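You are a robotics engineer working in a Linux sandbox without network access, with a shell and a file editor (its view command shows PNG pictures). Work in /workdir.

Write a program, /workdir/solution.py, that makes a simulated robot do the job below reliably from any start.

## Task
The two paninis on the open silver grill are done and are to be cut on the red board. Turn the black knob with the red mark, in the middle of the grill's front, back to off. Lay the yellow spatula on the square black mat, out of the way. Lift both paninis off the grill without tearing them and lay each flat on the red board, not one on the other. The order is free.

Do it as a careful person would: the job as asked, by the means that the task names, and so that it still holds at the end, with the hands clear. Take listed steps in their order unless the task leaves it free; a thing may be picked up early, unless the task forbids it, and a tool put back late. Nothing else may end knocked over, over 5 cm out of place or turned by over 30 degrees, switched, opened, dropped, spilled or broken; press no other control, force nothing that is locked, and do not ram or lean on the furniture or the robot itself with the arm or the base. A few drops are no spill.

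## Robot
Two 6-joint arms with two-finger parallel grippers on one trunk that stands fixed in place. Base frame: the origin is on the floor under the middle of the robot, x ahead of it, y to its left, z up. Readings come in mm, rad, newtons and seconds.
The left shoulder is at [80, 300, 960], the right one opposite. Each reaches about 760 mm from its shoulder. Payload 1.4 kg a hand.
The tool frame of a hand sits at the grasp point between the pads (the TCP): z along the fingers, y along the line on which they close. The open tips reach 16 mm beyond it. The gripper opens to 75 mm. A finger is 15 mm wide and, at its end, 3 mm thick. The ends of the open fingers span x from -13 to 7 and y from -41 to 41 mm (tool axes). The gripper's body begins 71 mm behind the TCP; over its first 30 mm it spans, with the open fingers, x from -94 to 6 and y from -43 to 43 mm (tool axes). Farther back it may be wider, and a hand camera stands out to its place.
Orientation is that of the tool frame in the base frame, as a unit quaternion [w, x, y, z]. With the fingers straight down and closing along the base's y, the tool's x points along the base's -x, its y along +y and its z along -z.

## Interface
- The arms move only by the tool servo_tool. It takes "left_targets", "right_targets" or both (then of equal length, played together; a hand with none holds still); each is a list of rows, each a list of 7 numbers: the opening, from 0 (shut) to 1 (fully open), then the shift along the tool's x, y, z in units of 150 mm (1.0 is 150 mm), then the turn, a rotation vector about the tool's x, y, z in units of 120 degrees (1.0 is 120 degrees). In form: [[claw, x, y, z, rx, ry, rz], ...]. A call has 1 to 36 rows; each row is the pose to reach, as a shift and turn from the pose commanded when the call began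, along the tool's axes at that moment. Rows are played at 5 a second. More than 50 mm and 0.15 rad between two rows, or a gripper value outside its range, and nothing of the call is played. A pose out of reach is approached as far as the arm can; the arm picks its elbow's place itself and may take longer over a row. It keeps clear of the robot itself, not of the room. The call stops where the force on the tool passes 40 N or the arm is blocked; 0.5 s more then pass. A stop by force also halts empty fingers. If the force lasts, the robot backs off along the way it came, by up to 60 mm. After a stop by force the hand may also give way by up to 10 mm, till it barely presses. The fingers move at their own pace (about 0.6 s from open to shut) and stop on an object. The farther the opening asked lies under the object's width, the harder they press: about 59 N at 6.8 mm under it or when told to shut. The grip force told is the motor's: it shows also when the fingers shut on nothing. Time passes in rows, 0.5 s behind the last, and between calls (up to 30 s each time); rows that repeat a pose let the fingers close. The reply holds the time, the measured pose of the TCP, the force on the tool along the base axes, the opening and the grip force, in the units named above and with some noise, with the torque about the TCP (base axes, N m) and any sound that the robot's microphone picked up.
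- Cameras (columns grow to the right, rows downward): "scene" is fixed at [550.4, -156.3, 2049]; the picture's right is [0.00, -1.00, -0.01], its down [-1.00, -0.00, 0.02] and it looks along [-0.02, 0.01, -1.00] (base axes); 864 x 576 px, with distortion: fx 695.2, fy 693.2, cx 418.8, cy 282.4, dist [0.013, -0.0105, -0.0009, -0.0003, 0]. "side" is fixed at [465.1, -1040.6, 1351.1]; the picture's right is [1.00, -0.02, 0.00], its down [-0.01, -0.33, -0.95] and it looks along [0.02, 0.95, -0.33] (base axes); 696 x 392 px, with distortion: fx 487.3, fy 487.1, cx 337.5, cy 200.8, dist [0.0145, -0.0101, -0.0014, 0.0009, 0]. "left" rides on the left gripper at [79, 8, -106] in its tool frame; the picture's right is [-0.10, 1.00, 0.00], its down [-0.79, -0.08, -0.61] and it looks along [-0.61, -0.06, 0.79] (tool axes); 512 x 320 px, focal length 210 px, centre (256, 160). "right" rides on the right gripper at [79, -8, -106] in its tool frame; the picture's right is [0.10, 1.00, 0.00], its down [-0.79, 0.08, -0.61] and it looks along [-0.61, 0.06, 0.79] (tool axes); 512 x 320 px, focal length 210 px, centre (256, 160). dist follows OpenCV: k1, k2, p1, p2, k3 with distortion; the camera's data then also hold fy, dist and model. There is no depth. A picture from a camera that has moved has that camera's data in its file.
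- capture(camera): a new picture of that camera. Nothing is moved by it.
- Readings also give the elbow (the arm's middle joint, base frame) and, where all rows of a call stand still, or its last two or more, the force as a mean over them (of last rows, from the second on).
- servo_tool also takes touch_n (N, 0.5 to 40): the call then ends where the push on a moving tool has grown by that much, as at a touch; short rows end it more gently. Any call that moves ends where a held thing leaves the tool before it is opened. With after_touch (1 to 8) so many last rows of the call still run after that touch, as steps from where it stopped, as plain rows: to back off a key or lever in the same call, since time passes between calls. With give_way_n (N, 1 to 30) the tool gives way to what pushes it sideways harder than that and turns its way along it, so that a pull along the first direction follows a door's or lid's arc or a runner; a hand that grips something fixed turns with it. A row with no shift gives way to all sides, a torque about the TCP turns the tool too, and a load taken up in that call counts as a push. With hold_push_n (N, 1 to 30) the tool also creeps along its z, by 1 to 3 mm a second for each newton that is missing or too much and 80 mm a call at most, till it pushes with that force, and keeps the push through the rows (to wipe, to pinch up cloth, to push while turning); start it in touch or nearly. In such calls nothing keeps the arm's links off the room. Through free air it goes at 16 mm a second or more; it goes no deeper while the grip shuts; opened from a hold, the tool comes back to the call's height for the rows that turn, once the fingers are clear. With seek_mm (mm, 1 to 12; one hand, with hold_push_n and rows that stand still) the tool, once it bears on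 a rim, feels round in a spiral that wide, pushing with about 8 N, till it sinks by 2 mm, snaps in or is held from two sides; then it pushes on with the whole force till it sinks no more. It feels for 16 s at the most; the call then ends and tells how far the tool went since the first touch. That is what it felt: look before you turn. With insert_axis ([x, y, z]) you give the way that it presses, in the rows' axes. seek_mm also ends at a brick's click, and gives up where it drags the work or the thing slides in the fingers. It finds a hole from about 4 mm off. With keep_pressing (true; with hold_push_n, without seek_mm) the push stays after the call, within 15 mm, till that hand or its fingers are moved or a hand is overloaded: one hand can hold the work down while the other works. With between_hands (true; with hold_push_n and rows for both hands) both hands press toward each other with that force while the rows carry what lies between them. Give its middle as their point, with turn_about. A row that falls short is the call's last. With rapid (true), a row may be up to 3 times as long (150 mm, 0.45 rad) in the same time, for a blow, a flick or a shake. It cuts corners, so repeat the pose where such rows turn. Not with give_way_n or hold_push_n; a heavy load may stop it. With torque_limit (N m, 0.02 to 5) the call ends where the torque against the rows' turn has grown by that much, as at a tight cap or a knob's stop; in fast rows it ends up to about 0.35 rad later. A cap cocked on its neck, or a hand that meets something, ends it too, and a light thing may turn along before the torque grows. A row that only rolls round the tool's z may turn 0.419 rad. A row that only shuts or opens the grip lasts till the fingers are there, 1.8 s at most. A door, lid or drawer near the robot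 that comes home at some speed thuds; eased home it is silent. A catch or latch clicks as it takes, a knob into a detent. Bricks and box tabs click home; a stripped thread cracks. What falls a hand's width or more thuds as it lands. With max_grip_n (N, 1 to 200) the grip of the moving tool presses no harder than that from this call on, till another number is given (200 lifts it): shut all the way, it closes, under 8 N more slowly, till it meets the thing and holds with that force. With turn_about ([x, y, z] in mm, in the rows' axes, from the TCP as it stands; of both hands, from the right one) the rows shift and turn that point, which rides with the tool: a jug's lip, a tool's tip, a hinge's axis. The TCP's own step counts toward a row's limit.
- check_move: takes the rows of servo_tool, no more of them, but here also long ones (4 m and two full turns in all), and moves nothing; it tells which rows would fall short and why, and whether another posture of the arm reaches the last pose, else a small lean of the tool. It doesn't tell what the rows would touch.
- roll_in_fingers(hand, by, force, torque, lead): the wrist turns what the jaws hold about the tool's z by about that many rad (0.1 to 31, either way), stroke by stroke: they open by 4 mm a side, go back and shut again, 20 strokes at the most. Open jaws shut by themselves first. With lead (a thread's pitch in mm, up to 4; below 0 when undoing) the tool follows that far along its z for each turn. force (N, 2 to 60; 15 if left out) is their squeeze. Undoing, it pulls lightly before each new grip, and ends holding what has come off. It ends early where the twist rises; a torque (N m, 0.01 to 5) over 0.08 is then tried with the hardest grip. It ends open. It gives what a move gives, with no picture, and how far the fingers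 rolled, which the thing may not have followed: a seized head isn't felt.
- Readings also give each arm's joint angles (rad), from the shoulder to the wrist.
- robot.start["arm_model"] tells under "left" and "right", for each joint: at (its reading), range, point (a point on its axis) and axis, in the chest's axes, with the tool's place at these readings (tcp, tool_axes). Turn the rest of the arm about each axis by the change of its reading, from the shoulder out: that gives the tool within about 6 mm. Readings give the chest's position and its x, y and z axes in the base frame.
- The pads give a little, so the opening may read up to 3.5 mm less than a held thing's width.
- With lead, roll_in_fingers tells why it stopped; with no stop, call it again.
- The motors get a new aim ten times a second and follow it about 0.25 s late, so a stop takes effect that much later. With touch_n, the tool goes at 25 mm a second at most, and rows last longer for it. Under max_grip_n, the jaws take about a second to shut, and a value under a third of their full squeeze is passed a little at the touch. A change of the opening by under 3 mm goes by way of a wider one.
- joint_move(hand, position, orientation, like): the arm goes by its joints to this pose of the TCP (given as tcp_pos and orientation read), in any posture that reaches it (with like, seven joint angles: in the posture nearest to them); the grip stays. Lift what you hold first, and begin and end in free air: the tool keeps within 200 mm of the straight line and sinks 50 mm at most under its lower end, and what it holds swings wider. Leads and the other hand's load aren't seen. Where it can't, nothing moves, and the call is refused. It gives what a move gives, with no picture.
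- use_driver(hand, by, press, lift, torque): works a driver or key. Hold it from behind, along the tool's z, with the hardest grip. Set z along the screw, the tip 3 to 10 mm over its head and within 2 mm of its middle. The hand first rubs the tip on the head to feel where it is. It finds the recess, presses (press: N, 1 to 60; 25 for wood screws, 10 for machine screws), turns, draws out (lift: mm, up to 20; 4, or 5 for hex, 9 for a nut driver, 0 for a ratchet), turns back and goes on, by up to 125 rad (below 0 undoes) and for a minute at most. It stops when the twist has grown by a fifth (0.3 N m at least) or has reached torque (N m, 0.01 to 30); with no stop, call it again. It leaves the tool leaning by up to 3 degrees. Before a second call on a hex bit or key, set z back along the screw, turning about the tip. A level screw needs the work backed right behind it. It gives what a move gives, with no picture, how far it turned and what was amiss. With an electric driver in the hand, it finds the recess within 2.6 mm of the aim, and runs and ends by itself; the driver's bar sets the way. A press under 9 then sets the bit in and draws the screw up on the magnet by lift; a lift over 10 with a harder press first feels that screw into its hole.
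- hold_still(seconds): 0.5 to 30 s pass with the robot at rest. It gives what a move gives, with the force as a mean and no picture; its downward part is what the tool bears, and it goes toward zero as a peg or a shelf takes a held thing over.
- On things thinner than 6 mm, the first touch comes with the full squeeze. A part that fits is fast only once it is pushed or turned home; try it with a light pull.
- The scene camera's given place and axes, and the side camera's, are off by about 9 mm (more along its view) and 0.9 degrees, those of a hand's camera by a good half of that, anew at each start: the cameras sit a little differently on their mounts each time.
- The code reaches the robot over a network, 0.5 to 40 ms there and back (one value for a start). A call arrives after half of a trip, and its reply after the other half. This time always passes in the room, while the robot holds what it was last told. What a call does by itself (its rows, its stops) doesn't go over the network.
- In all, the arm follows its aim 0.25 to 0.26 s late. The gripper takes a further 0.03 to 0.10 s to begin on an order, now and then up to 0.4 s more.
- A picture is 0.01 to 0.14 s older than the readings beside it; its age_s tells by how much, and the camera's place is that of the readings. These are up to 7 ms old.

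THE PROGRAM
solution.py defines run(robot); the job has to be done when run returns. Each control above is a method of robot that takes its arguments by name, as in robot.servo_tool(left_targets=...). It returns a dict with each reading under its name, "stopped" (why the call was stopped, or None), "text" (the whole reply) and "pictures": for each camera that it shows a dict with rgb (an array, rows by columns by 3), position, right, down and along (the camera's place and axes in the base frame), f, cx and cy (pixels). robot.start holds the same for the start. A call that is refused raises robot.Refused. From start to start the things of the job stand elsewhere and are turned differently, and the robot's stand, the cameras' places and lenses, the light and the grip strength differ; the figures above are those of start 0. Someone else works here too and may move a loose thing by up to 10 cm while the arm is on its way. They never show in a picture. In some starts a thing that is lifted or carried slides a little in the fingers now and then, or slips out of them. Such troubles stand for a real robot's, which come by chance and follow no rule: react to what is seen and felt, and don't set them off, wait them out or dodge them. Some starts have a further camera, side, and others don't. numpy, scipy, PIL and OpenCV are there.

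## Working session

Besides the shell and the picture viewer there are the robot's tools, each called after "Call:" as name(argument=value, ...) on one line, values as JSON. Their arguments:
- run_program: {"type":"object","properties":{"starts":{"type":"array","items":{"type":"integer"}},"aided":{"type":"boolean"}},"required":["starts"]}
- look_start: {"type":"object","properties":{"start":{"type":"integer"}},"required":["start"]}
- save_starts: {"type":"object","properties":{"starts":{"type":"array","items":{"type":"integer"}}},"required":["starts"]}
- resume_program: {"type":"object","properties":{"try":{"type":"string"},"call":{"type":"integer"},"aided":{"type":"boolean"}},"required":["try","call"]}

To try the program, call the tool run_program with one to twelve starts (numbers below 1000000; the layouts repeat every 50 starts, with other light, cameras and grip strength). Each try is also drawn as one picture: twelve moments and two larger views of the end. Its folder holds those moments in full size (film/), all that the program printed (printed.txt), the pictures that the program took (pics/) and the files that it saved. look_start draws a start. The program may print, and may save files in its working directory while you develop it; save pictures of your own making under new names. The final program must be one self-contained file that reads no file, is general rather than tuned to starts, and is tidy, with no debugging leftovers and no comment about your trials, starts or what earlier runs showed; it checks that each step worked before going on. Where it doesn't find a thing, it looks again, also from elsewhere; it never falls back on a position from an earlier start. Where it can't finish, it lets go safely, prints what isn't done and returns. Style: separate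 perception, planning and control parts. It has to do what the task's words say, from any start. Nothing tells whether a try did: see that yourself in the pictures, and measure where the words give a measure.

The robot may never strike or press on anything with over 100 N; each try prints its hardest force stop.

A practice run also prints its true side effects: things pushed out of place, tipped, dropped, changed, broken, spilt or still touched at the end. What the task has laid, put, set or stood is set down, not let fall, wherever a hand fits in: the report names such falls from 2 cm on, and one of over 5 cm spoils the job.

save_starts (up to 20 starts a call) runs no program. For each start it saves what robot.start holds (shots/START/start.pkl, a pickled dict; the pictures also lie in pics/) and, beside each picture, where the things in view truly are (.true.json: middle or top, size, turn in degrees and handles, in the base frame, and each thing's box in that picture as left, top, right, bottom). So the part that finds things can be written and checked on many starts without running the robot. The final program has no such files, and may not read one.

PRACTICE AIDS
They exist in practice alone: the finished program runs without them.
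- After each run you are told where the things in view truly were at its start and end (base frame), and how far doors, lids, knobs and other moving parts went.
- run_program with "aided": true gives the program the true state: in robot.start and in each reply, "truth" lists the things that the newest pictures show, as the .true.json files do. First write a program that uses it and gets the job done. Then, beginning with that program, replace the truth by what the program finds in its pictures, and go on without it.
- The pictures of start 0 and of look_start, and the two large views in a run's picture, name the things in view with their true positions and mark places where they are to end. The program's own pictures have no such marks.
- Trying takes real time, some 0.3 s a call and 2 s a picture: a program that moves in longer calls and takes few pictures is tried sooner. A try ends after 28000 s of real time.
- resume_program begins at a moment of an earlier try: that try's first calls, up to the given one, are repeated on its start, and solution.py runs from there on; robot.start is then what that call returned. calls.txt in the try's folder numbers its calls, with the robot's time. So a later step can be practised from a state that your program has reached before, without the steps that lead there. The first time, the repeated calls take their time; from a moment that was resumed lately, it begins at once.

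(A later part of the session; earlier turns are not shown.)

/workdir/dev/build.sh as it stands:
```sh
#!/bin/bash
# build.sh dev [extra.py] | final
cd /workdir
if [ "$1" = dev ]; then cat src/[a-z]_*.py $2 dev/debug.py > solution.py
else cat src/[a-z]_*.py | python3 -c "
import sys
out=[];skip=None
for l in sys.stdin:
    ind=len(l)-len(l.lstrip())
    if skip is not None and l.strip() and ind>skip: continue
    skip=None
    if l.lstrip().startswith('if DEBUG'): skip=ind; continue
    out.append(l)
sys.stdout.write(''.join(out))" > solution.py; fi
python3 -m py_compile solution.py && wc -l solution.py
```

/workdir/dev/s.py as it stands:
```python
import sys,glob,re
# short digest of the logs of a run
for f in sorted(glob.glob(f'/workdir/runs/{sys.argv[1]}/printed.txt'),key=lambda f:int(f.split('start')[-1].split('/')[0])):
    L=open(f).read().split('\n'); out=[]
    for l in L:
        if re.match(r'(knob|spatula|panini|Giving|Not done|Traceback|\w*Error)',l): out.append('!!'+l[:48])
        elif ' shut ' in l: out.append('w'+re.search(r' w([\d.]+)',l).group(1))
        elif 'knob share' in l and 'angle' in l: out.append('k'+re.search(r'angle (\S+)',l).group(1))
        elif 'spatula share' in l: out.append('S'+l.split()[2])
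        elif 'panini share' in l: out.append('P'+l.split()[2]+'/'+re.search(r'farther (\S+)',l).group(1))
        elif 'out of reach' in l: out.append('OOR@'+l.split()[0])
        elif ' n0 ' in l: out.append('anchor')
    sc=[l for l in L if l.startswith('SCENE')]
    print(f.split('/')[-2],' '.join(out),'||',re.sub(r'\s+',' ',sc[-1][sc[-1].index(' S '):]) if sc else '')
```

Call:
run_program(starts=[702,705,708,714,719,726,730,735], aided=true)

```text
start 702: the program ran to its end; ended at 84 s after 44 calls; force stops 0; side effects: none; picture: runs/066_start702/film.png
truly, at the start (base frame, mm): function dial middle [512.0, -518.0, 957.0], turned to 80.5 degrees (shut 0.0, open 80.0); high heat spatula middle [550.0, -181.0, 936.0], turned -90.0 degrees; table mat top [484.0, 194.0, 916.0], turned -160.0 degrees; panini middle [620.0, -457.0, 1024.0]; board top [550.0, -180.0, 921.0], turned 0.0 degrees; panini middle [616.0, -590.0, 1024.0]; table mat middle [484.0, 194.0, 913.0], turned -160.0 degrees; heat dial middle [512.0, -590.0, 956.0], turned to 216.0 degrees (shut 0.0, open 216.0); dinner plate middle [550.0, 600.0, 922.0], turned -90.0 degrees; top right drawer unit drawer middle [542.0, -590.0, 778.0], slid to 0.0 (shut 0.0, open 475.0); panini grill middle [650.0, -520.0, 974.0], turned -90.0 degrees; left cabinet drawer middle [542.0, 555.0, 778.0], slid to 0.0 (shut 0.0, open 475.0); plastic board middle [550.0, -180.0, 915.0], turned 0.0 degrees
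truly, at the end (base frame, mm): function dial middle [512.0, -518.0, 957.0], turned to 80.5 degrees (shut 0.0, open 80.0); high heat spatula middle [451.0, 190.0, 933.0], turned 148.0 degrees; table mat top [484.0, 194.0, 916.0], turned -160.0 degrees; panini middle [620.0, -457.0, 1024.0]; board top [550.0, -180.0, 921.0], turned 0.0 degrees; panini middle [616.0, -590.0, 1024.0]; heat dial middle [512.0, -590.0, 956.0], turned to 216.0 degrees (shut 0.0, open 216.0); dinner plate middle [550.0, 600.0, 922.0], turned -90.0 degrees; panini grill middle [650.0, -520.0, 974.0], turned -90.0 degrees; left cabinet drawer middle [542.0, 555.0, 778.0], slid to 0.0 (shut 0.0, open 475.0); top right drawer unit drawer middle [542.0, -590.0, 778.0], slid to 0.0 (shut 0.0, open 475.0); table mat middle [484.0, 194.0, 913.0], turned -160.0 degrees; drip drawer middle [660.0, -632.0, 929.0], slid to 0.0 (shut 0.0, open 95.0)
truly, parts that move: function dial turns from 0 (shut) to 80 (open) degrees: 80.5 at the start, 80.5 to 80.5 on the way, 80.5 at the end; heat dial turns from 0 (shut) to 216 (open) degrees: 216 at the start, 216 to 216 on the way, 216 at the end; top right drawer unit drawer slides from 0 (shut) to 475 (open) mm: 0 at the start, 0 to 0 on the way, 0 at the end; left cabinet drawer slides from 0 (shut) to 475 (open) mm: 0 at the start, 0 to 0 on the way, 0 at the end; drip drawer slides from 0 (shut) to 95 (open) mm: 0 at the start, 0 to 0 on the way, 0 at the end; second right drawer unit drawer slides from 0 (shut) to 475 (open) mm: 0 at the start, 0 to 0 on the way, 0 at the end; upper grill plate turns from 0 (shut) to 21 (open) degrees: 2.6 at the start, 2.6 to 2.6 on the way, 2.6 at the end; middle cabinet drawer slides from 0 (shut) to 475 (open) mm: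 0 at the start, 0 to 0 on the way, 0 at the end

start 705: the program ran to its end; ended at 98 s after 55 calls; force stops 0; side effects: none; picture: runs/066_start705/film.png
truly, at the start (base frame, mm): function dial middle [512.0, -468.0, 957.0], turned to 80.5 degrees (shut 0.0, open 80.0); high heat spatula middle [550.0, -131.0, 936.0], turned -90.0 degrees; table mat top [539.0, 251.0, 916.0], turned 48.0 degrees; panini middle [620.0, -407.0, 1024.0]; board top [550.0, -130.0, 921.0], turned 0.0 degrees; panini middle [616.0, -540.0, 1024.0]; table mat middle [539.0, 251.0, 913.0], turned 48.0 degrees; heat dial middle [512.0, -540.0, 956.0], turned to 216.0 degrees (shut 0.0, open 216.0); top right drawer unit drawer middle [542.0, -540.0, 778.0], slid to 0.0 (shut 0.0, open 475.0); panini grill middle [650.0, -470.0, 974.0], turned -90.0 degrees; middle cabinet drawer middle [542.0, 35.0, 778.0], slid to 0.0 (shut 0.0, open 475.0); dinner plate middle [550.0, 650.0, 922.0], turned -90.0 degrees
truly, at the end (base frame, mm): function dial middle [512.0, -468.0, 957.0], turned to 80.5 degrees (shut 0.0, open 80.0); high heat spatula middle [523.0, 250.0, 932.0], turned -178.0 degrees; table mat top [539.0, 251.0, 916.0], turned 48.0 degrees; panini middle [620.0, -407.0, 1024.0]; board top [550.0, -130.0, 921.0], turned 0.0 degrees; panini middle [616.0, -540.0, 1024.0]; heat dial middle [512.0, -540.0, 956.0], turned to 216.0 degrees (shut 0.0, open 216.0); dinner plate middle [550.0, 650.0, 922.0], turned -90.0 degrees; panini grill middle [650.0, -470.0, 974.0], turned -90.0 degrees; top right drawer unit drawer middle [542.0, -540.0, 778.0], slid to 0.0 (shut 0.0, open 475.0); table mat middle [539.0, 251.0, 913.0], turned 48.0 degrees
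truly, parts that move: function dial turns from 0 (shut) to 80 (open) degrees: 80.5 at the start, 80.5 to 80.5 on the way, 80.5 at the end; heat dial turns from 0 (shut) to 216 (open) degrees: 216 at the start, 216 to 216 on the way, 216 at the end; top right drawer unit drawer slides from 0 (shut) to 475 (open) mm: 0 at the start, 0 to 0 on the way, 0 at the end; middle cabinet drawer slides from 0 (shut) to 475 (open) mm: 0 at the start, 0 to 0 on the way, 0 at the end; second right drawer unit drawer slides from 0 (shut) to 475 (open) mm: 0 at the start, 0 to 0 on the way, 0 at the end; upper grill plate turns from 0 (shut) to 21 (open) degrees: 2.6 at the start, 2.5 to 2.6 on the way, 2.5 at the end; left cabinet drawer slides from 0 (shut) to 475 (open) mm: 0 at the start, 0 to 0 on the way, 0 at the end; microwave timer dial turns from 0 (shut) to 300 (open) degrees: 0 at the start, 0 to 0 on the way, 0 at the end

start 708: the program ran to its end; ended at 71 s after 38 calls; force stops 0; side effects: none; picture: runs/066_start708/film.png
truly, at the start (base frame, mm): function dial middle [512.0, -518.0, 957.0], turned to 80.5 degrees (shut 0.0, open 80.0); high heat spatula middle [550.0, -181.0, 936.0], turned -90.0 degrees; table mat top [572.0, 245.0, 916.0], turned -75.0 degrees; panini middle [620.0, -457.0, 1024.0]; board top [550.0, -180.0, 921.0], turned 0.0 degrees; panini middle [616.0, -590.0, 1024.0]; table mat middle [572.0, 245.0, 913.0], turned -75.0 degrees; heat dial middle [512.0, -590.0, 956.0], turned to 216.0 degrees (shut 0.0, open 216.0); dinner plate middle [550.0, 600.0, 922.0], turned -90.0 degrees; top right drawer unit drawer middle [542.0, -590.0, 778.0], slid to 0.0 (shut 0.0, open 475.0); panini grill middle [650.0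, -520.0, 974.0], turned -90.0 degrees; left cabinet drawer middle [542.0, 555.0, 778.0], slid to 0.0 (shut 0.0, open 475.0); plastic board middle [550.0, -180.0, 915.0], turned 0.0 degrees
truly, at the end (base frame, mm): function dial middle [512.0, -518.0, 957.0], turned to 80.5 degrees (shut 0.0, open 80.0); high heat spatula middle [562.0, 251.0, 932.0], turned 149.0 degrees; table mat top [572.0, 245.0, 916.0], turned -75.0 degrees; panini middle [620.0, -457.0, 1024.0]; board top [550.0, -180.0, 921.0], turned 0.0 degrees; panini middle [616.0, -590.0, 1024.0]; heat dial middle [512.0, -590.0, 956.0], turned to 216.0 degrees (shut 0.0, open 216.0); dinner plate middle [550.0, 600.0, 922.0], turned -90.0 degrees; panini grill middle [650.0, -520.0, 974.0], turned -90.0 degrees; top right drawer unit drawer middle [542.0, -590.0, 778.0], slid to 0.0 (shut 0.0, open 475.0); table mat middle [572.0, 245.0, 913.0], turned -75.0 degrees; drip drawer middle [660.0, -632.0, 929.0], slid to 0.0 (shut 0.0, open 95.0)
truly, parts that move: function dial turns from 0 (shut) to 80 (open) degrees: 80.5 at the start, 80.5 to 80.5 on the way, 80.5 at the end; heat dial turns from 0 (shut) to 216 (open) degrees: 216 at the start, 216 to 216 on the way, 216 at the end; top right drawer unit drawer slides from 0 (shut) to 475 (open) mm: 0 at the start, 0 to 0 on the way, 0 at the end; left cabinet drawer slides from 0 (shut) to 475 (open) mm: 0 at the start, 0 to 0 on the way, 0 at the end; drip drawer slides from 0 (shut) to 95 (open) mm: 0 at the start, 0 to 0 on the way, 0 at the end; second right drawer unit drawer slides from 0 (shut) to 475 (open) mm: 0 at the start, 0 to 0 on the way, 0 at the end; upper grill plate turns from 0 (shut) to 21 (open) degrees: 2.6 at the start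, 2.6 to 2.6 on the way, 2.6 at the end; middle cabinet drawer slides from 0 (shut) to 475 (open) mm: 0 at the start, 0 to 0 on the way, 0 at the end

start 714: the program ran to its end; ended at 85 s after 44 calls; force stops 0; side effects: none; picture: runs/066_start714/film.png
truly, at the start (base frame, mm): function dial middle [512.0, -518.0, 957.0], turned to 80.5 degrees (shut 0.0, open 80.0); high heat spatula middle [550.0, -181.0, 936.0], turned -90.0 degrees; table mat top [551.0, 240.0, 916.0], turned -62.0 degrees; panini middle [620.0, -457.0, 1024.0]; board top [550.0, -180.0, 921.0], turned 0.0 degrees; panini middle [616.0, -590.0, 1024.0]; table mat middle [551.0, 240.0, 913.0], turned -62.0 degrees; heat dial middle [512.0, -590.0, 956.0], turned to 216.0 degrees (shut 0.0, open 216.0); dinner plate middle [550.0, 600.0, 922.0], turned -90.0 degrees; top right drawer unit drawer middle [542.0, -590.0, 778.0], slid to 0.0 (shut 0.0, open 475.0); panini grill middle [650.0, -520.0, 974.0], turned -90.0 degrees; left cabinet drawer middle [542.0, 555.0, 778.0], slid to 0.0 (shut 0.0, open 475.0); plastic board middle [550.0, -180.0, 915.0], turned 0.0 degrees
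truly, at the end (base frame, mm): function dial middle [512.0, -518.0, 957.0], turned to 80.5 degrees (shut 0.0, open 80.0); high heat spatula middle [533.0, 243.0, 935.0], turned 163.0 degrees; table mat top [556.0, 244.0, 916.0], turned -61.0 degrees; panini middle [620.0, -457.0, 1024.0]; board top [550.0, -180.0, 921.0], turned 0.0 degrees; panini middle [616.0, -590.0, 1024.0]; heat dial middle [512.0, -590.0, 956.0], turned to 216.0 degrees (shut 0.0, open 216.0); dinner plate middle [550.0, 600.0, 922.0], turned -90.0 degrees; panini grill middle [650.0, -520.0, 974.0], turned -90.0 degrees; left cabinet drawer middle [542.0, 555.0, 778.0], slid to 0.0 (shut 0.0, open 475.0); top right drawer unit drawer middle [542.0, -590.0, 778.0], slid to 0.0 (shut 0.0, open 475.0); table mat middle [556.0, 244.0, 913.0], turned -61.0 degrees; drip drawer middle [660.0, -632.0, 929.0], slid to 0.0 (shut 0.0, open 95.0); plastic board middle [550.0, -180.0, 915.0], turned 0.0 degrees
truly, parts that move: function dial turns from 0 (shut) to 80 (open) degrees: 80.5 at the start, 80.5 to 80.5 on the way, 80.5 at the end; heat dial turns from 0 (shut) to 216 (open) degrees: 216 at the start, 216 to 216 on the way, 216 at the end; top right drawer unit drawer slides from 0 (shut) to 475 (open) mm: 0 at the start, 0 to 0 on the way, 0 at the end; left cabinet drawer slides from 0 (shut) to 475 (open) mm: 0 at the start, 0 to 0 on the way, 0 at the end; drip drawer slides from 0 (shut) to 95 (open) mm: 0 at the start, 0 to 0 on the way, 0 at the end; second right drawer unit drawer slides from 0 (shut) to 475 (open) mm: 0 at the start, 0 to 0 on the way, 0 at the end; upper grill plate turns from 0 (shut) to 21 (open) degrees: 2.6 at the start, 2.6 to 2.6 on the way, 2.6 at the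 end; middle cabinet drawer slides from 0 (shut) to 475 (open) mm: 0 at the start, 0 to 0 on the way, 0 at the end

start 719: the program ran to its end; ended at 99 s after 55 calls; force stops 0; side effects: none; picture: runs/066_start719/film.png
truly, at the start (base frame, mm): function dial middle [512.0, -518.0, 957.0], turned to 80.5 degrees (shut 0.0, open 80.0); high heat spatula middle [550.0, -181.0, 936.0], turned -90.0 degrees; table mat top [539.0, 194.0, 916.0], turned 3.0 degrees; panini middle [620.0, -457.0, 1024.0]; board top [550.0, -180.0, 921.0], turned 0.0 degrees; panini middle [616.0, -590.0, 1024.0]; table mat middle [539.0, 194.0, 913.0], turned 3.0 degrees; heat dial middle [512.0, -590.0, 956.0], turned to 216.0 degrees (shut 0.0, open 216.0); dinner plate middle [550.0, 600.0, 922.0], turned -90.0 degrees; panini grill middle [650.0, -520.0, 974.0], turned -90.0 degrees; top right drawer unit drawer middle [542.0, -590.0, 778.0], slid to 0.0 (shut 0.0, open 475.0); plastic board middle [550.0, -180.0, 915.0], turned 0.0 degrees; left cabinet drawer middle [542.0, 555.0, 778.0], slid to 0.0 (shut 0.0, open 475.0)
truly, at the end (base frame, mm): function dial middle [512.0, -518.0, 957.0], turned to 80.5 degrees (shut 0.0, open 80.0); high heat spatula middle [506.0, 224.0, 932.0], turned 140.0 degrees; table mat top [532.0, 220.0, 916.0], turned 4.0 degrees; panini middle [616.0, -462.0, 1024.0]; board top [550.0, -180.0, 921.0], turned 0.0 degrees; panini middle [616.0, -590.0, 1024.0]; heat dial middle [512.0, -590.0, 956.0], turned to 216.0 degrees (shut 0.0, open 216.0); dinner plate middle [550.0, 600.0, 922.0], turned -90.0 degrees; panini grill middle [650.0, -520.0, 974.0], turned -90.0 degrees; top right drawer unit drawer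 middle [542.0, -590.0, 778.0], slid to 0.0 (shut 0.0, open 475.0); table mat middle [532.0, 220.0, 913.0], turned 4.0 degrees; plastic board middle [550.0, -180.0, 915.0], turned 0.0 degrees
truly, parts that move: function dial turns from 0 (shut) to 80 (open) degrees: 80.5 at the start, 80.5 to 80.5 on the way, 80.5 at the end; heat dial turns from 0 (shut) to 216 (open) degrees: 216 at the start, 216 to 216 on the way, 216 at the end; top right drawer unit drawer slides from 0 (shut) to 475 (open) mm: 0 at the start, 0 to 0 on the way, 0 at the end; left cabinet drawer slides from 0 (shut) to 475 (open) mm: 0 at the start, 0 to 0 on the way, 0 at the end; second right drawer unit drawer slides from 0 (shut) to 475 (open) mm: 0 at the start, 0 to 0 on the way, 0 at the end; upper grill plate turns from 0 (shut) to 21 (open) degrees: 2.6 at the start, 2.6 to 2.6 on the way, 2.6 at the end; middle cabinet drawer slides from 0 (shut) to 475 (open) mm: 0 at the start, 0 to 0 on the way, 0 at the end; microwave timer dial turns from 0 (shut) to 300 (open) degrees: 0 at the start, 0 to 0 on the way, 0 at the end

start 726: the program ran to its end; ended at 84 s after 44 calls; force stops 0; side effects: none; picture: runs/066_start726/film.png
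truly, at the start (base frame, mm): function dial middle [512.0, -518.0, 957.0], turned to 80.5 degrees (shut 0.0, open 80.0); high heat spatula middle [550.0, -181.0, 936.0], turned -90.0 degrees; table mat top [422.0, 176.0, 916.0], turned 179.0 degrees; panini middle [620.0, -457.0, 1024.0]; board top [550.0, -180.0, 921.0], turned 0.0 degrees; panini middle [616.0, -590.0, 1024.0]; table mat middle [422.0, 176.0, 913.0], turned 179.0 degrees; heat dial middle [512.0, -590.0, 956.0], turned to 216.0 degrees (shut 0.0, open 216.0); dinner plate middle [550.0, 600.0, 922.0], turned -90.0 degrees; left cabinet drawer middle [542.0, 555.0, 778.0], slid to 0.0 (shut 0.0, open 475.0)
truly, at the end (base frame, mm): function dial middle [512.0, -518.0, 957.0], turned to 80.5 degrees (shut 0.0, open 80.0); high heat spatula middle [410.0, 206.0, 933.0], turned 142.0 degrees; table mat top [422.0, 176.0, 916.0], turned 179.0 degrees; panini middle [620.0, -457.0, 1024.0]; board top [550.0, -180.0, 921.0], turned 0.0 degrees; panini middle [616.0, -590.0, 1024.0]; heat dial middle [512.0, -590.0, 956.0], turned to 216.0 degrees (shut 0.0, open 216.0); dinner plate middle [550.0, 600.0, 922.0], turned -90.0 degrees; table mat middle [422.0, 176.0, 913.0], turned 179.0 degrees; left cabinet drawer middle [542.0, 555.0, 778.0], slid to 0.0 (shut 0.0, open 475.0); panini grill middle [650.0, -520.0, 974.0], turned -90.0 degrees; top right drawer unit drawer middle [542.0, -590.0, 778.0], slid to 0.0 (shut 0.0, open 475.0)
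truly, parts that move: function dial turns from 0 (shut) to 80 (open) degrees: 80.5 at the start, 80.5 to 80.5 on the way, 80.5 at the end; heat dial turns from 0 (shut) to 216 (open) degrees: 216 at the start, 216 to 216 on the way, 216 at the end; left cabinet drawer slides from 0 (shut) to 475 (open) mm: 0 at the start, 0 to 0 on the way, 0 at the end; top right drawer unit drawer slides from 0 (shut) to 475 (open) mm: 0 at the start, 0 to 0 on the way, 0 at the end; second right drawer unit drawer slides from 0 (shut) to 475 (open) mm: 0 at the start, 0 to 0 on the way, 0 at the end; upper grill plate turns from 0 (shut) to 21 (open) degrees: 2.6 at the start, 2.6 to 2.6 on the way, 2.6 at the end; middle cabinet drawer slides from 0 (shut) to 475 (open) mm: 0 at the start, 0 to 0 on the way, 0 at the end

start 730: the program ran to its end; ended at 113 s after 59 calls; force stops 0; side effects: none; picture: runs/066_start730/film.png
truly, at the start (base frame, mm): function dial middle [512.0, -518.0, 957.0], turned to 80.5 degrees (shut 0.0, open 80.0); high heat spatula middle [550.0, -181.0, 936.0], turned -90.0 degrees; table mat top [467.0, 170.0, 916.0], turned 75.0 degrees; panini middle [620.0, -457.0, 1024.0]; board top [550.0, -180.0, 921.0], turned 0.0 degrees; panini middle [616.0, -590.0, 1024.0]; table mat middle [467.0, 170.0, 913.0], turned 75.0 degrees; heat dial middle [512.0, -590.0, 956.0], turned to 216.0 degrees (shut 0.0, open 216.0); dinner plate middle [550.0, 600.0, 922.0], turned -90.0 degrees; top right drawer unit drawer middle [542.0, -590.0, 778.0], slid to 0.0 (shut 0.0, open 475.0); panini grill middle [650.0, -520.0, 974.0], turned -90.0 degrees; left cabinet drawer middle [542.0, 555.0, 778.0], slid to 0.0 (shut 0.0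, open 475.0); plastic board middle [550.0, -180.0, 915.0], turned 0.0 degrees
truly, at the end (base frame, mm): function dial middle [512.0, -518.0, 957.0], turned to 80.5 degrees (shut 0.0, open 80.0); high heat spatula middle [454.0, 155.0, 933.0], turned -156.0 degrees; table mat top [467.0, 170.0, 916.0], turned 74.0 degrees; panini middle [620.0, -457.0, 1024.0]; board top [550.0, -180.0, 921.0], turned 0.0 degrees; panini middle [616.0, -590.0, 1024.0]; heat dial middle [512.0, -590.0, 956.0], turned to 216.0 degrees (shut 0.0, open 216.0); dinner plate middle [550.0, 600.0, 922.0], turned -90.0 degrees; panini grill middle [650.0, -520.0, 974.0], turned -90.0 degrees; top right drawer unit drawer middle [542.0, -590.0, 778.0], slid to 0.0 (shut 0.0, open 475.0); left cabinet drawer middle [542.0, 555.0, 778.0], slid to 0.0 (shut 0.0, open 475.0); table mat middle [467.0, 170.0, 913.0], turned 74.0 degrees; plastic board middle [550.0, -180.0, 915.0], turned 0.0 degrees
truly, parts that move: function dial turns from 0 (shut) to 80 (open) degrees: 80.5 at the start, 80.5 to 80.5 on the way, 80.5 at the end; heat dial turns from 0 (shut) to 216 (open) degrees: 216 at the start, 216 to 216 on the way, 216 at the end; top right drawer unit drawer slides from 0 (shut) to 475 (open) mm: 0 at the start, 0 to 0 on the way, 0 at the end; left cabinet drawer slides from 0 (shut) to 475 (open) mm: 0 at the start, 0 to 0 on the way, 0 at the end; second right drawer unit drawer slides from 0 (shut) to 475 (open) mm: 0 at the start, 0 to 0 on the way, 0 at the end; upper grill plate turns from 0 (shut) to 21 (open) degrees: 2.6 at the start, 2.2 to 2.6 on the way, 2.2 at the end; grill lid turns from 0 (shut) to 90 (open) degrees: 90 at the start, 90 to 90 on the way, 90 at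 the end; middle cabinet drawer slides from 0 (shut) to 475 (open) mm: 0 at the start, 0 to 0 on the way, 0 at the end

start 735: the program ran to its end; ended at 92 s after 53 calls; force stops 0; side effects: none; picture: runs/066_start735/film.png
truly, at the start (base frame, mm): function dial middle [512.0, -518.0, 957.0], turned to 80.5 degrees (shut 0.0, open 80.0); high heat spatula middle [550.0, -181.0, 936.0], turned -90.0 degrees; table mat top [507.0, 223.0, 916.0], turned -49.0 degrees; panini middle [620.0, -457.0, 1024.0]; board top [550.0, -180.0, 921.0], turned 0.0 degrees; panini middle [616.0, -590.0, 1024.0]; table mat middle [507.0, 223.0, 913.0], turned -49.0 degrees; heat dial middle [512.0, -590.0, 956.0], turned to 216.0 degrees (shut 0.0, open 216.0); dinner plate middle [550.0, 600.0, 922.0], turned -90.0 degrees; top right drawer unit drawer middle [542.0, -590.0, 778.0], slid to 0.0 (shut 0.0, open 475.0); panini grill middle [650.0, -520.0, 974.0], turned -90.0 degrees; left cabinet drawer middle [542.0, 555.0, 778.0], slid to 0.0 (shut 0.0, open 475.0); plastic board middle [550.0, -180.0, 915.0], turned 0.0 degrees
truly, at the end (base frame, mm): function dial middle [512.0, -518.0, 957.0], turned to 80.5 degrees (shut 0.0, open 80.0); high heat spatula middle [488.0, 213.0, 932.0], turned -93.0 degrees; table mat top [506.0, 223.0, 916.0], turned -49.0 degrees; panini middle [620.0, -457.0, 1024.0]; board top [550.0, -180.0, 921.0], turned 0.0 degrees; panini middle [616.0, -590.0, 1024.0]; heat dial middle [512.0, -590.0, 956.0], turned to 216.0 degrees (shut 0.0, open 216.0); dinner plate middle [550.0, 600.0, 922.0], turned -90.0 degrees; panini grill middle [650.0, -520.0, 974.0], turned -90.0 degrees; top right drawer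 unit drawer middle [542.0, -590.0, 778.0], slid to 0.0 (shut 0.0, open 475.0); table mat middle [506.0, 223.0, 913.0], turned -49.0 degrees; drip drawer middle [660.0, -632.0, 929.0], slid to 0.0 (shut 0.0, open 95.0); plastic board middle [550.0, -180.0, 915.0], turned 0.0 degrees
truly, parts that move: function dial turns from 0 (shut) to 80 (open) degrees: 80.5 at the start, 80.5 to 80.5 on the way, 80.5 at the end; heat dial turns from 0 (shut) to 216 (open) degrees: 216 at the start, 216 to 216 on the way, 216 at the end; top right drawer unit drawer slides from 0 (shut) to 475 (open) mm: 0 at the start, 0 to 0 on the way, 0 at the end; left cabinet drawer slides from 0 (shut) to 475 (open) mm: 0 at the start, 0 to 0 on the way, 0 at the end; drip drawer slides from 0 (shut) to 95 (open) mm: 0 at the start, 0 to 0 on the way, 0 at the end; second right drawer unit drawer slides from 0 (shut) to 475 (open) mm: 0 at the start, 0 to 0 on the way, 0 at the end; upper grill plate turns from 0 (shut) to 21 (open) degrees: 2.6 at the start, 2.6 to 2.6 on the way, 2.6 at the end; middle cabinet drawer slides from 0 (shut) to 475 (open) mm: 0 at the start, 0 to 0 on the way, 0 at the end
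```

```bash
cd /workdir; python3 dev/s.py '066_*' | cut -c1-330 | sed 's/\[(.*//'; grep -n "PROBE share" -A200 runs/066_start719/printed.txt | grep -v "pic c" | cut -c1-190 | sed 's/ F\[.*M\[[^]]*\]//' | head -60
```

```text
066_start702 k84.0 S100/66/86/38 w18.7 !!spatula: PROBE drop S71/49/30/100 !!spatula: it has rolled over and needs another ho S48/53/29/92 w23.3 w22.8 !!Not done: the paninis are not both on the board. ||  S [444 189 916]-33 11 
066_start705 k84.0 S98/59/79/38 w16.8 !!spatula: PROBE drop S100/46/36/76 w17.9 S100/73/35/34 w17.6 !!Not done: the paninis are not both on the board. ||  S [518 251 916]3 23 
066_start708 k82.0 S100/67/86/34 w18.5 !!spatula: PROBE drop S82/60/56/37 w17.7 !!Not done: the paninis are not both on the board. ||  S [561 252 916]-30 20 
066_start714 k86.0 S100/79/90/47 w18.2 !!spatula: PROBE drop S47/100/53/58 !!spatula: it has rolled over and needs another ho S59/100/43/41 w24.3 w23.9 !!Not done: the paninis are not both on the board. ||  S [532 246 916]-11 9 
066_start719 k84.0 S98/64/76/42 w17.7 !!spatula: PROBE drop S87/48/34/70 w15.0 S89/67/43/36 w17.3 !!Not done: the paninis are not both on the board. ||  S [495 218 916]-39 12 
066_start726 k84.0 S100/43/63/35 w9.4 !!spatula: PROBE drop S47/55/70/33 !!spatula: it has rolled over and needs another ho S36/67/83/49 w15.9 w15.1 !!Not done: the paninis are not both on the board. ||  S [410 204 916]-34 8 
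066_start730 k85.0 S97/65/74/15 w8.5 !!spatula: PROBE drop S42/89/28/28 !!spatula: it has rolled over and needs another ho S29/81/67/50 w19.7 w14.1 !!spatula: the right arm finds no free way S62/51/36/98 w16.4 w16.0 !!Not done: the paninis are not both on the board. ||  S [450 153 916]23 13 
066_start735 k83.0 S97/59/57/31 w17.8 !!spatula: PROBE drop S97/58/59/31 w18.0 S95/88/80/51 w18.7 !!Not done: the paninis are not both on the board. ||  S [477 209 916]87 13 
19:PROBE share [ 554.7   22.6 1049.7] [0.4 0.9 0.3]
20-31.0 r travel n36 p[ 630   14 1053] e[74.9 -8.4  3.3] 28.1d w17.7 g31.2 S650,18,1042/143.0/99 M532,220,913  
21-34.0 r travel n12 p[ 554   25 1051] e[-0.2  2.2  1.6] 0.4d w17.7 g31.5 S580,31,1047/146.0/119  
22-35.1 r open n1 p[ 554   25 1052] e[-0.6  2.1  2.4] 0.1d w74.8 g0.1 S593,43,1001/143.0/30  
23-36.7 r _lossy n5 p[ 554   25 1052] e[-0.6  2.   2.2] 0.1d w74.8 g0.1   
24-spatula: PROBE drop
25-37.4 r open n1 p[ 554   25 1052] e[-0.6  2.   2.2] 0.1d w74.8 g0.3   
26-38.3 r move n2 p[ 545   -5 1054] e[ 2.9  3.2 -6.2] 0.7d w74.8 g0.1 S589,1,936/128.0/2  
27-44.1 r travel n26 p[ 271 -500 1056] e[ 1.1  0.1 -4.2] 0.8d w74.8 g0.2 S589,0,935/128.0/2 P616,-462,1024  
29-SCENE G [ 636 -525 1004]0 B [ 540 -186  921]0 M [520 217 916]5 S [578  -4 918]-51 -225 [('[ 609 -595 1004]-53', -343), ('[ 608 -465 1004]-25', -198)]
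30-HOLD right mat=False neck=True along -12 tilt 0 lean 42 skew 0 cost 42
31-50.3 r travel n19 p[ 545  -17 1006] e[-1.1 -3.2  0.8] 0.4d w74.8 g0.0   
33-   spatula share 87/48/34/70 [14.3 14.6 10.9]
34-51.9 r move n2 p[566   0 987] e[ 0.1 -4.1  3.1] 0.7d w49.6 g0.0   
35-53.1 r settle n1 p[567   4 986] e[1.  0.2 2. ] 0.2d w47.9 g0.0   
36-54.9 r move n6 p[582  20 958] e[-1.5  0.7  0.1] 0.6d w47.9 g0.0   
38-57.2 r shut n2 p[586  22 960] e[1.9 3.4 2.4] 0.9d w15.0 g30.8 S593,4,938/128.0/10  
39-59.7 r move n7 p[ 582   16 1002] e[-1.7 -2.5 -1.4] 0.5d w8.8 g31.2 S583,-5,983/127.0/52  
40-62.4 r travel n10 p[471  30 976] e[  2.4  -3.1 -11.4] 1.6d w8.8 g31.3 S480,7,959/156.0/53  
42-   hover [-0.3  0.1  0. ] [ 0.1 -0.6  0. ]
43-63.5 r settle n1 p[468  32 984] e[-0.5 -1.1 -2.6] 0.5d w8.8 g31.3 S477,10,968/156.0/52  
44-65.5 r move n7 p[472  36 956] e[ 3.9  3.2 11.6] 2.3d w8.8 g31.3 S482,13,940/156.0/50  
45-66.6 r open n1 p[470  36 954] e[2.1 2.8 9.3] 2.0d w47.6 g0.1 S479,3,931/158.0/7  
46-67.8 r move n3 p[468  33 998] e[-0.7  0.3  0.6] 0.7d w47.6 g0.0 S478,6,931/162.0/11  
47-72.5 r travel n20 p[ 273 -500 1059] e[ 2.8  0.4 -1. ] 0.6d w74.8 g0.1 S478,5,931/162.0/9  
49-SCENE G [ 636 -525 1004]0 B [ 540 -186  921]0 M [520 216 916]5 S [467  -2 910]-18 -158 [('[ 609 -595 1004]-53', -344), ('[ 608 -466 1004]-24', -198)]
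50-HOLD left mat=True neck=True along -11 tilt -30 lean 0 skew 0 cost 9
51-78.2 l travel n18 p[ 432   12 1000] e[-3.   3.9  1.1] 0.5d w75.1 g0.0   
53-   spatula share 89/67/43/36 [11.2 10.6 -4. ]
54-79.8 l move n3 p[449  16 969] e[-2.3 -1.6  8. ] 0.9d w47.9 g0.0   
55-80.5 l settle n1 p[451  18 957] e[-0.1  0.5 -4.3] 0.7d w47.9 g0.0   
56-81.3 l settle n1 p[451  18 958] e[ 0.4  0.2 -3.5] 0.5d w47.9 g0.0   
57-83.0 l move n6 p[468  12 934] e[ 0.1 -0.7  3. ] 0.3d w47.9 g0.1   
59-85.2 l shut n2 p[469  11 932] e[ 1.3 -0.8  0.7] 0.4d w17.3 g31.0 S477,3,931/162.0/8  
60-87.1 l move n7 p[466  12 976] e[-1.9  0.2 -0.4] 0.5d w17.3 g31.4 S474,5,975/162.0/7  
61-90.3 l travel n13 p[501 231 966] e[-0.9 -0.8 -6.9] 1.3d w17.0 g30.2 S505,224,963/140.0/7  
63-   hover [-0.1 -0.   0. ] [ 0.2 -1.   0. ]
64-91.4 l settle n1 p[502 232 972] e[-0.3  0.3 -1.2] 0.2d w17.0 g30.2 S505,224,969/140.0/7  
65-93.3 l move n7 p[503 232 936] e[0.6 0.2 5.6] 0.7d w17.0 g30.2 S506,225,934/140.0/6  
66-94.7 l open n1 p[502 231 936] e[ 0.5 -0.3  5.5] 0.8d w47.9 g0.1 S506,224,932/140.0/0  
67-95.8 l move n3 p[502 232 981] e[-0.1  0.2 -1.8] 0.3d w47.9 g0.2   
68-98.8 l travel n12 p[ 273  499 1059] e[ 3.3 -0.7 -1.2] 0.5d w75.1 g0.0   
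70-SCENE G [ 636 -525 1004]0 B [ 540 -186  921]0 M [520 217 916]5 S [495 218 916]-39 12 [('[ 609 -595 1004]-53', -344), ('[ 608 -466 1004]-24', -198)]
71-Not done: the paninis are not both on the board.
72-                                                                                                                                                                                           
```

```bash
cd /workdir; dev/build.sh final; awk 'length>100' solution.py; grep -c DEBUG solution.py; rm -rf /tmp/src_066; cp -r src /tmp/src_066; cp solution.py /tmp/final_066.py
```

```text
1616 solution.py
0
```

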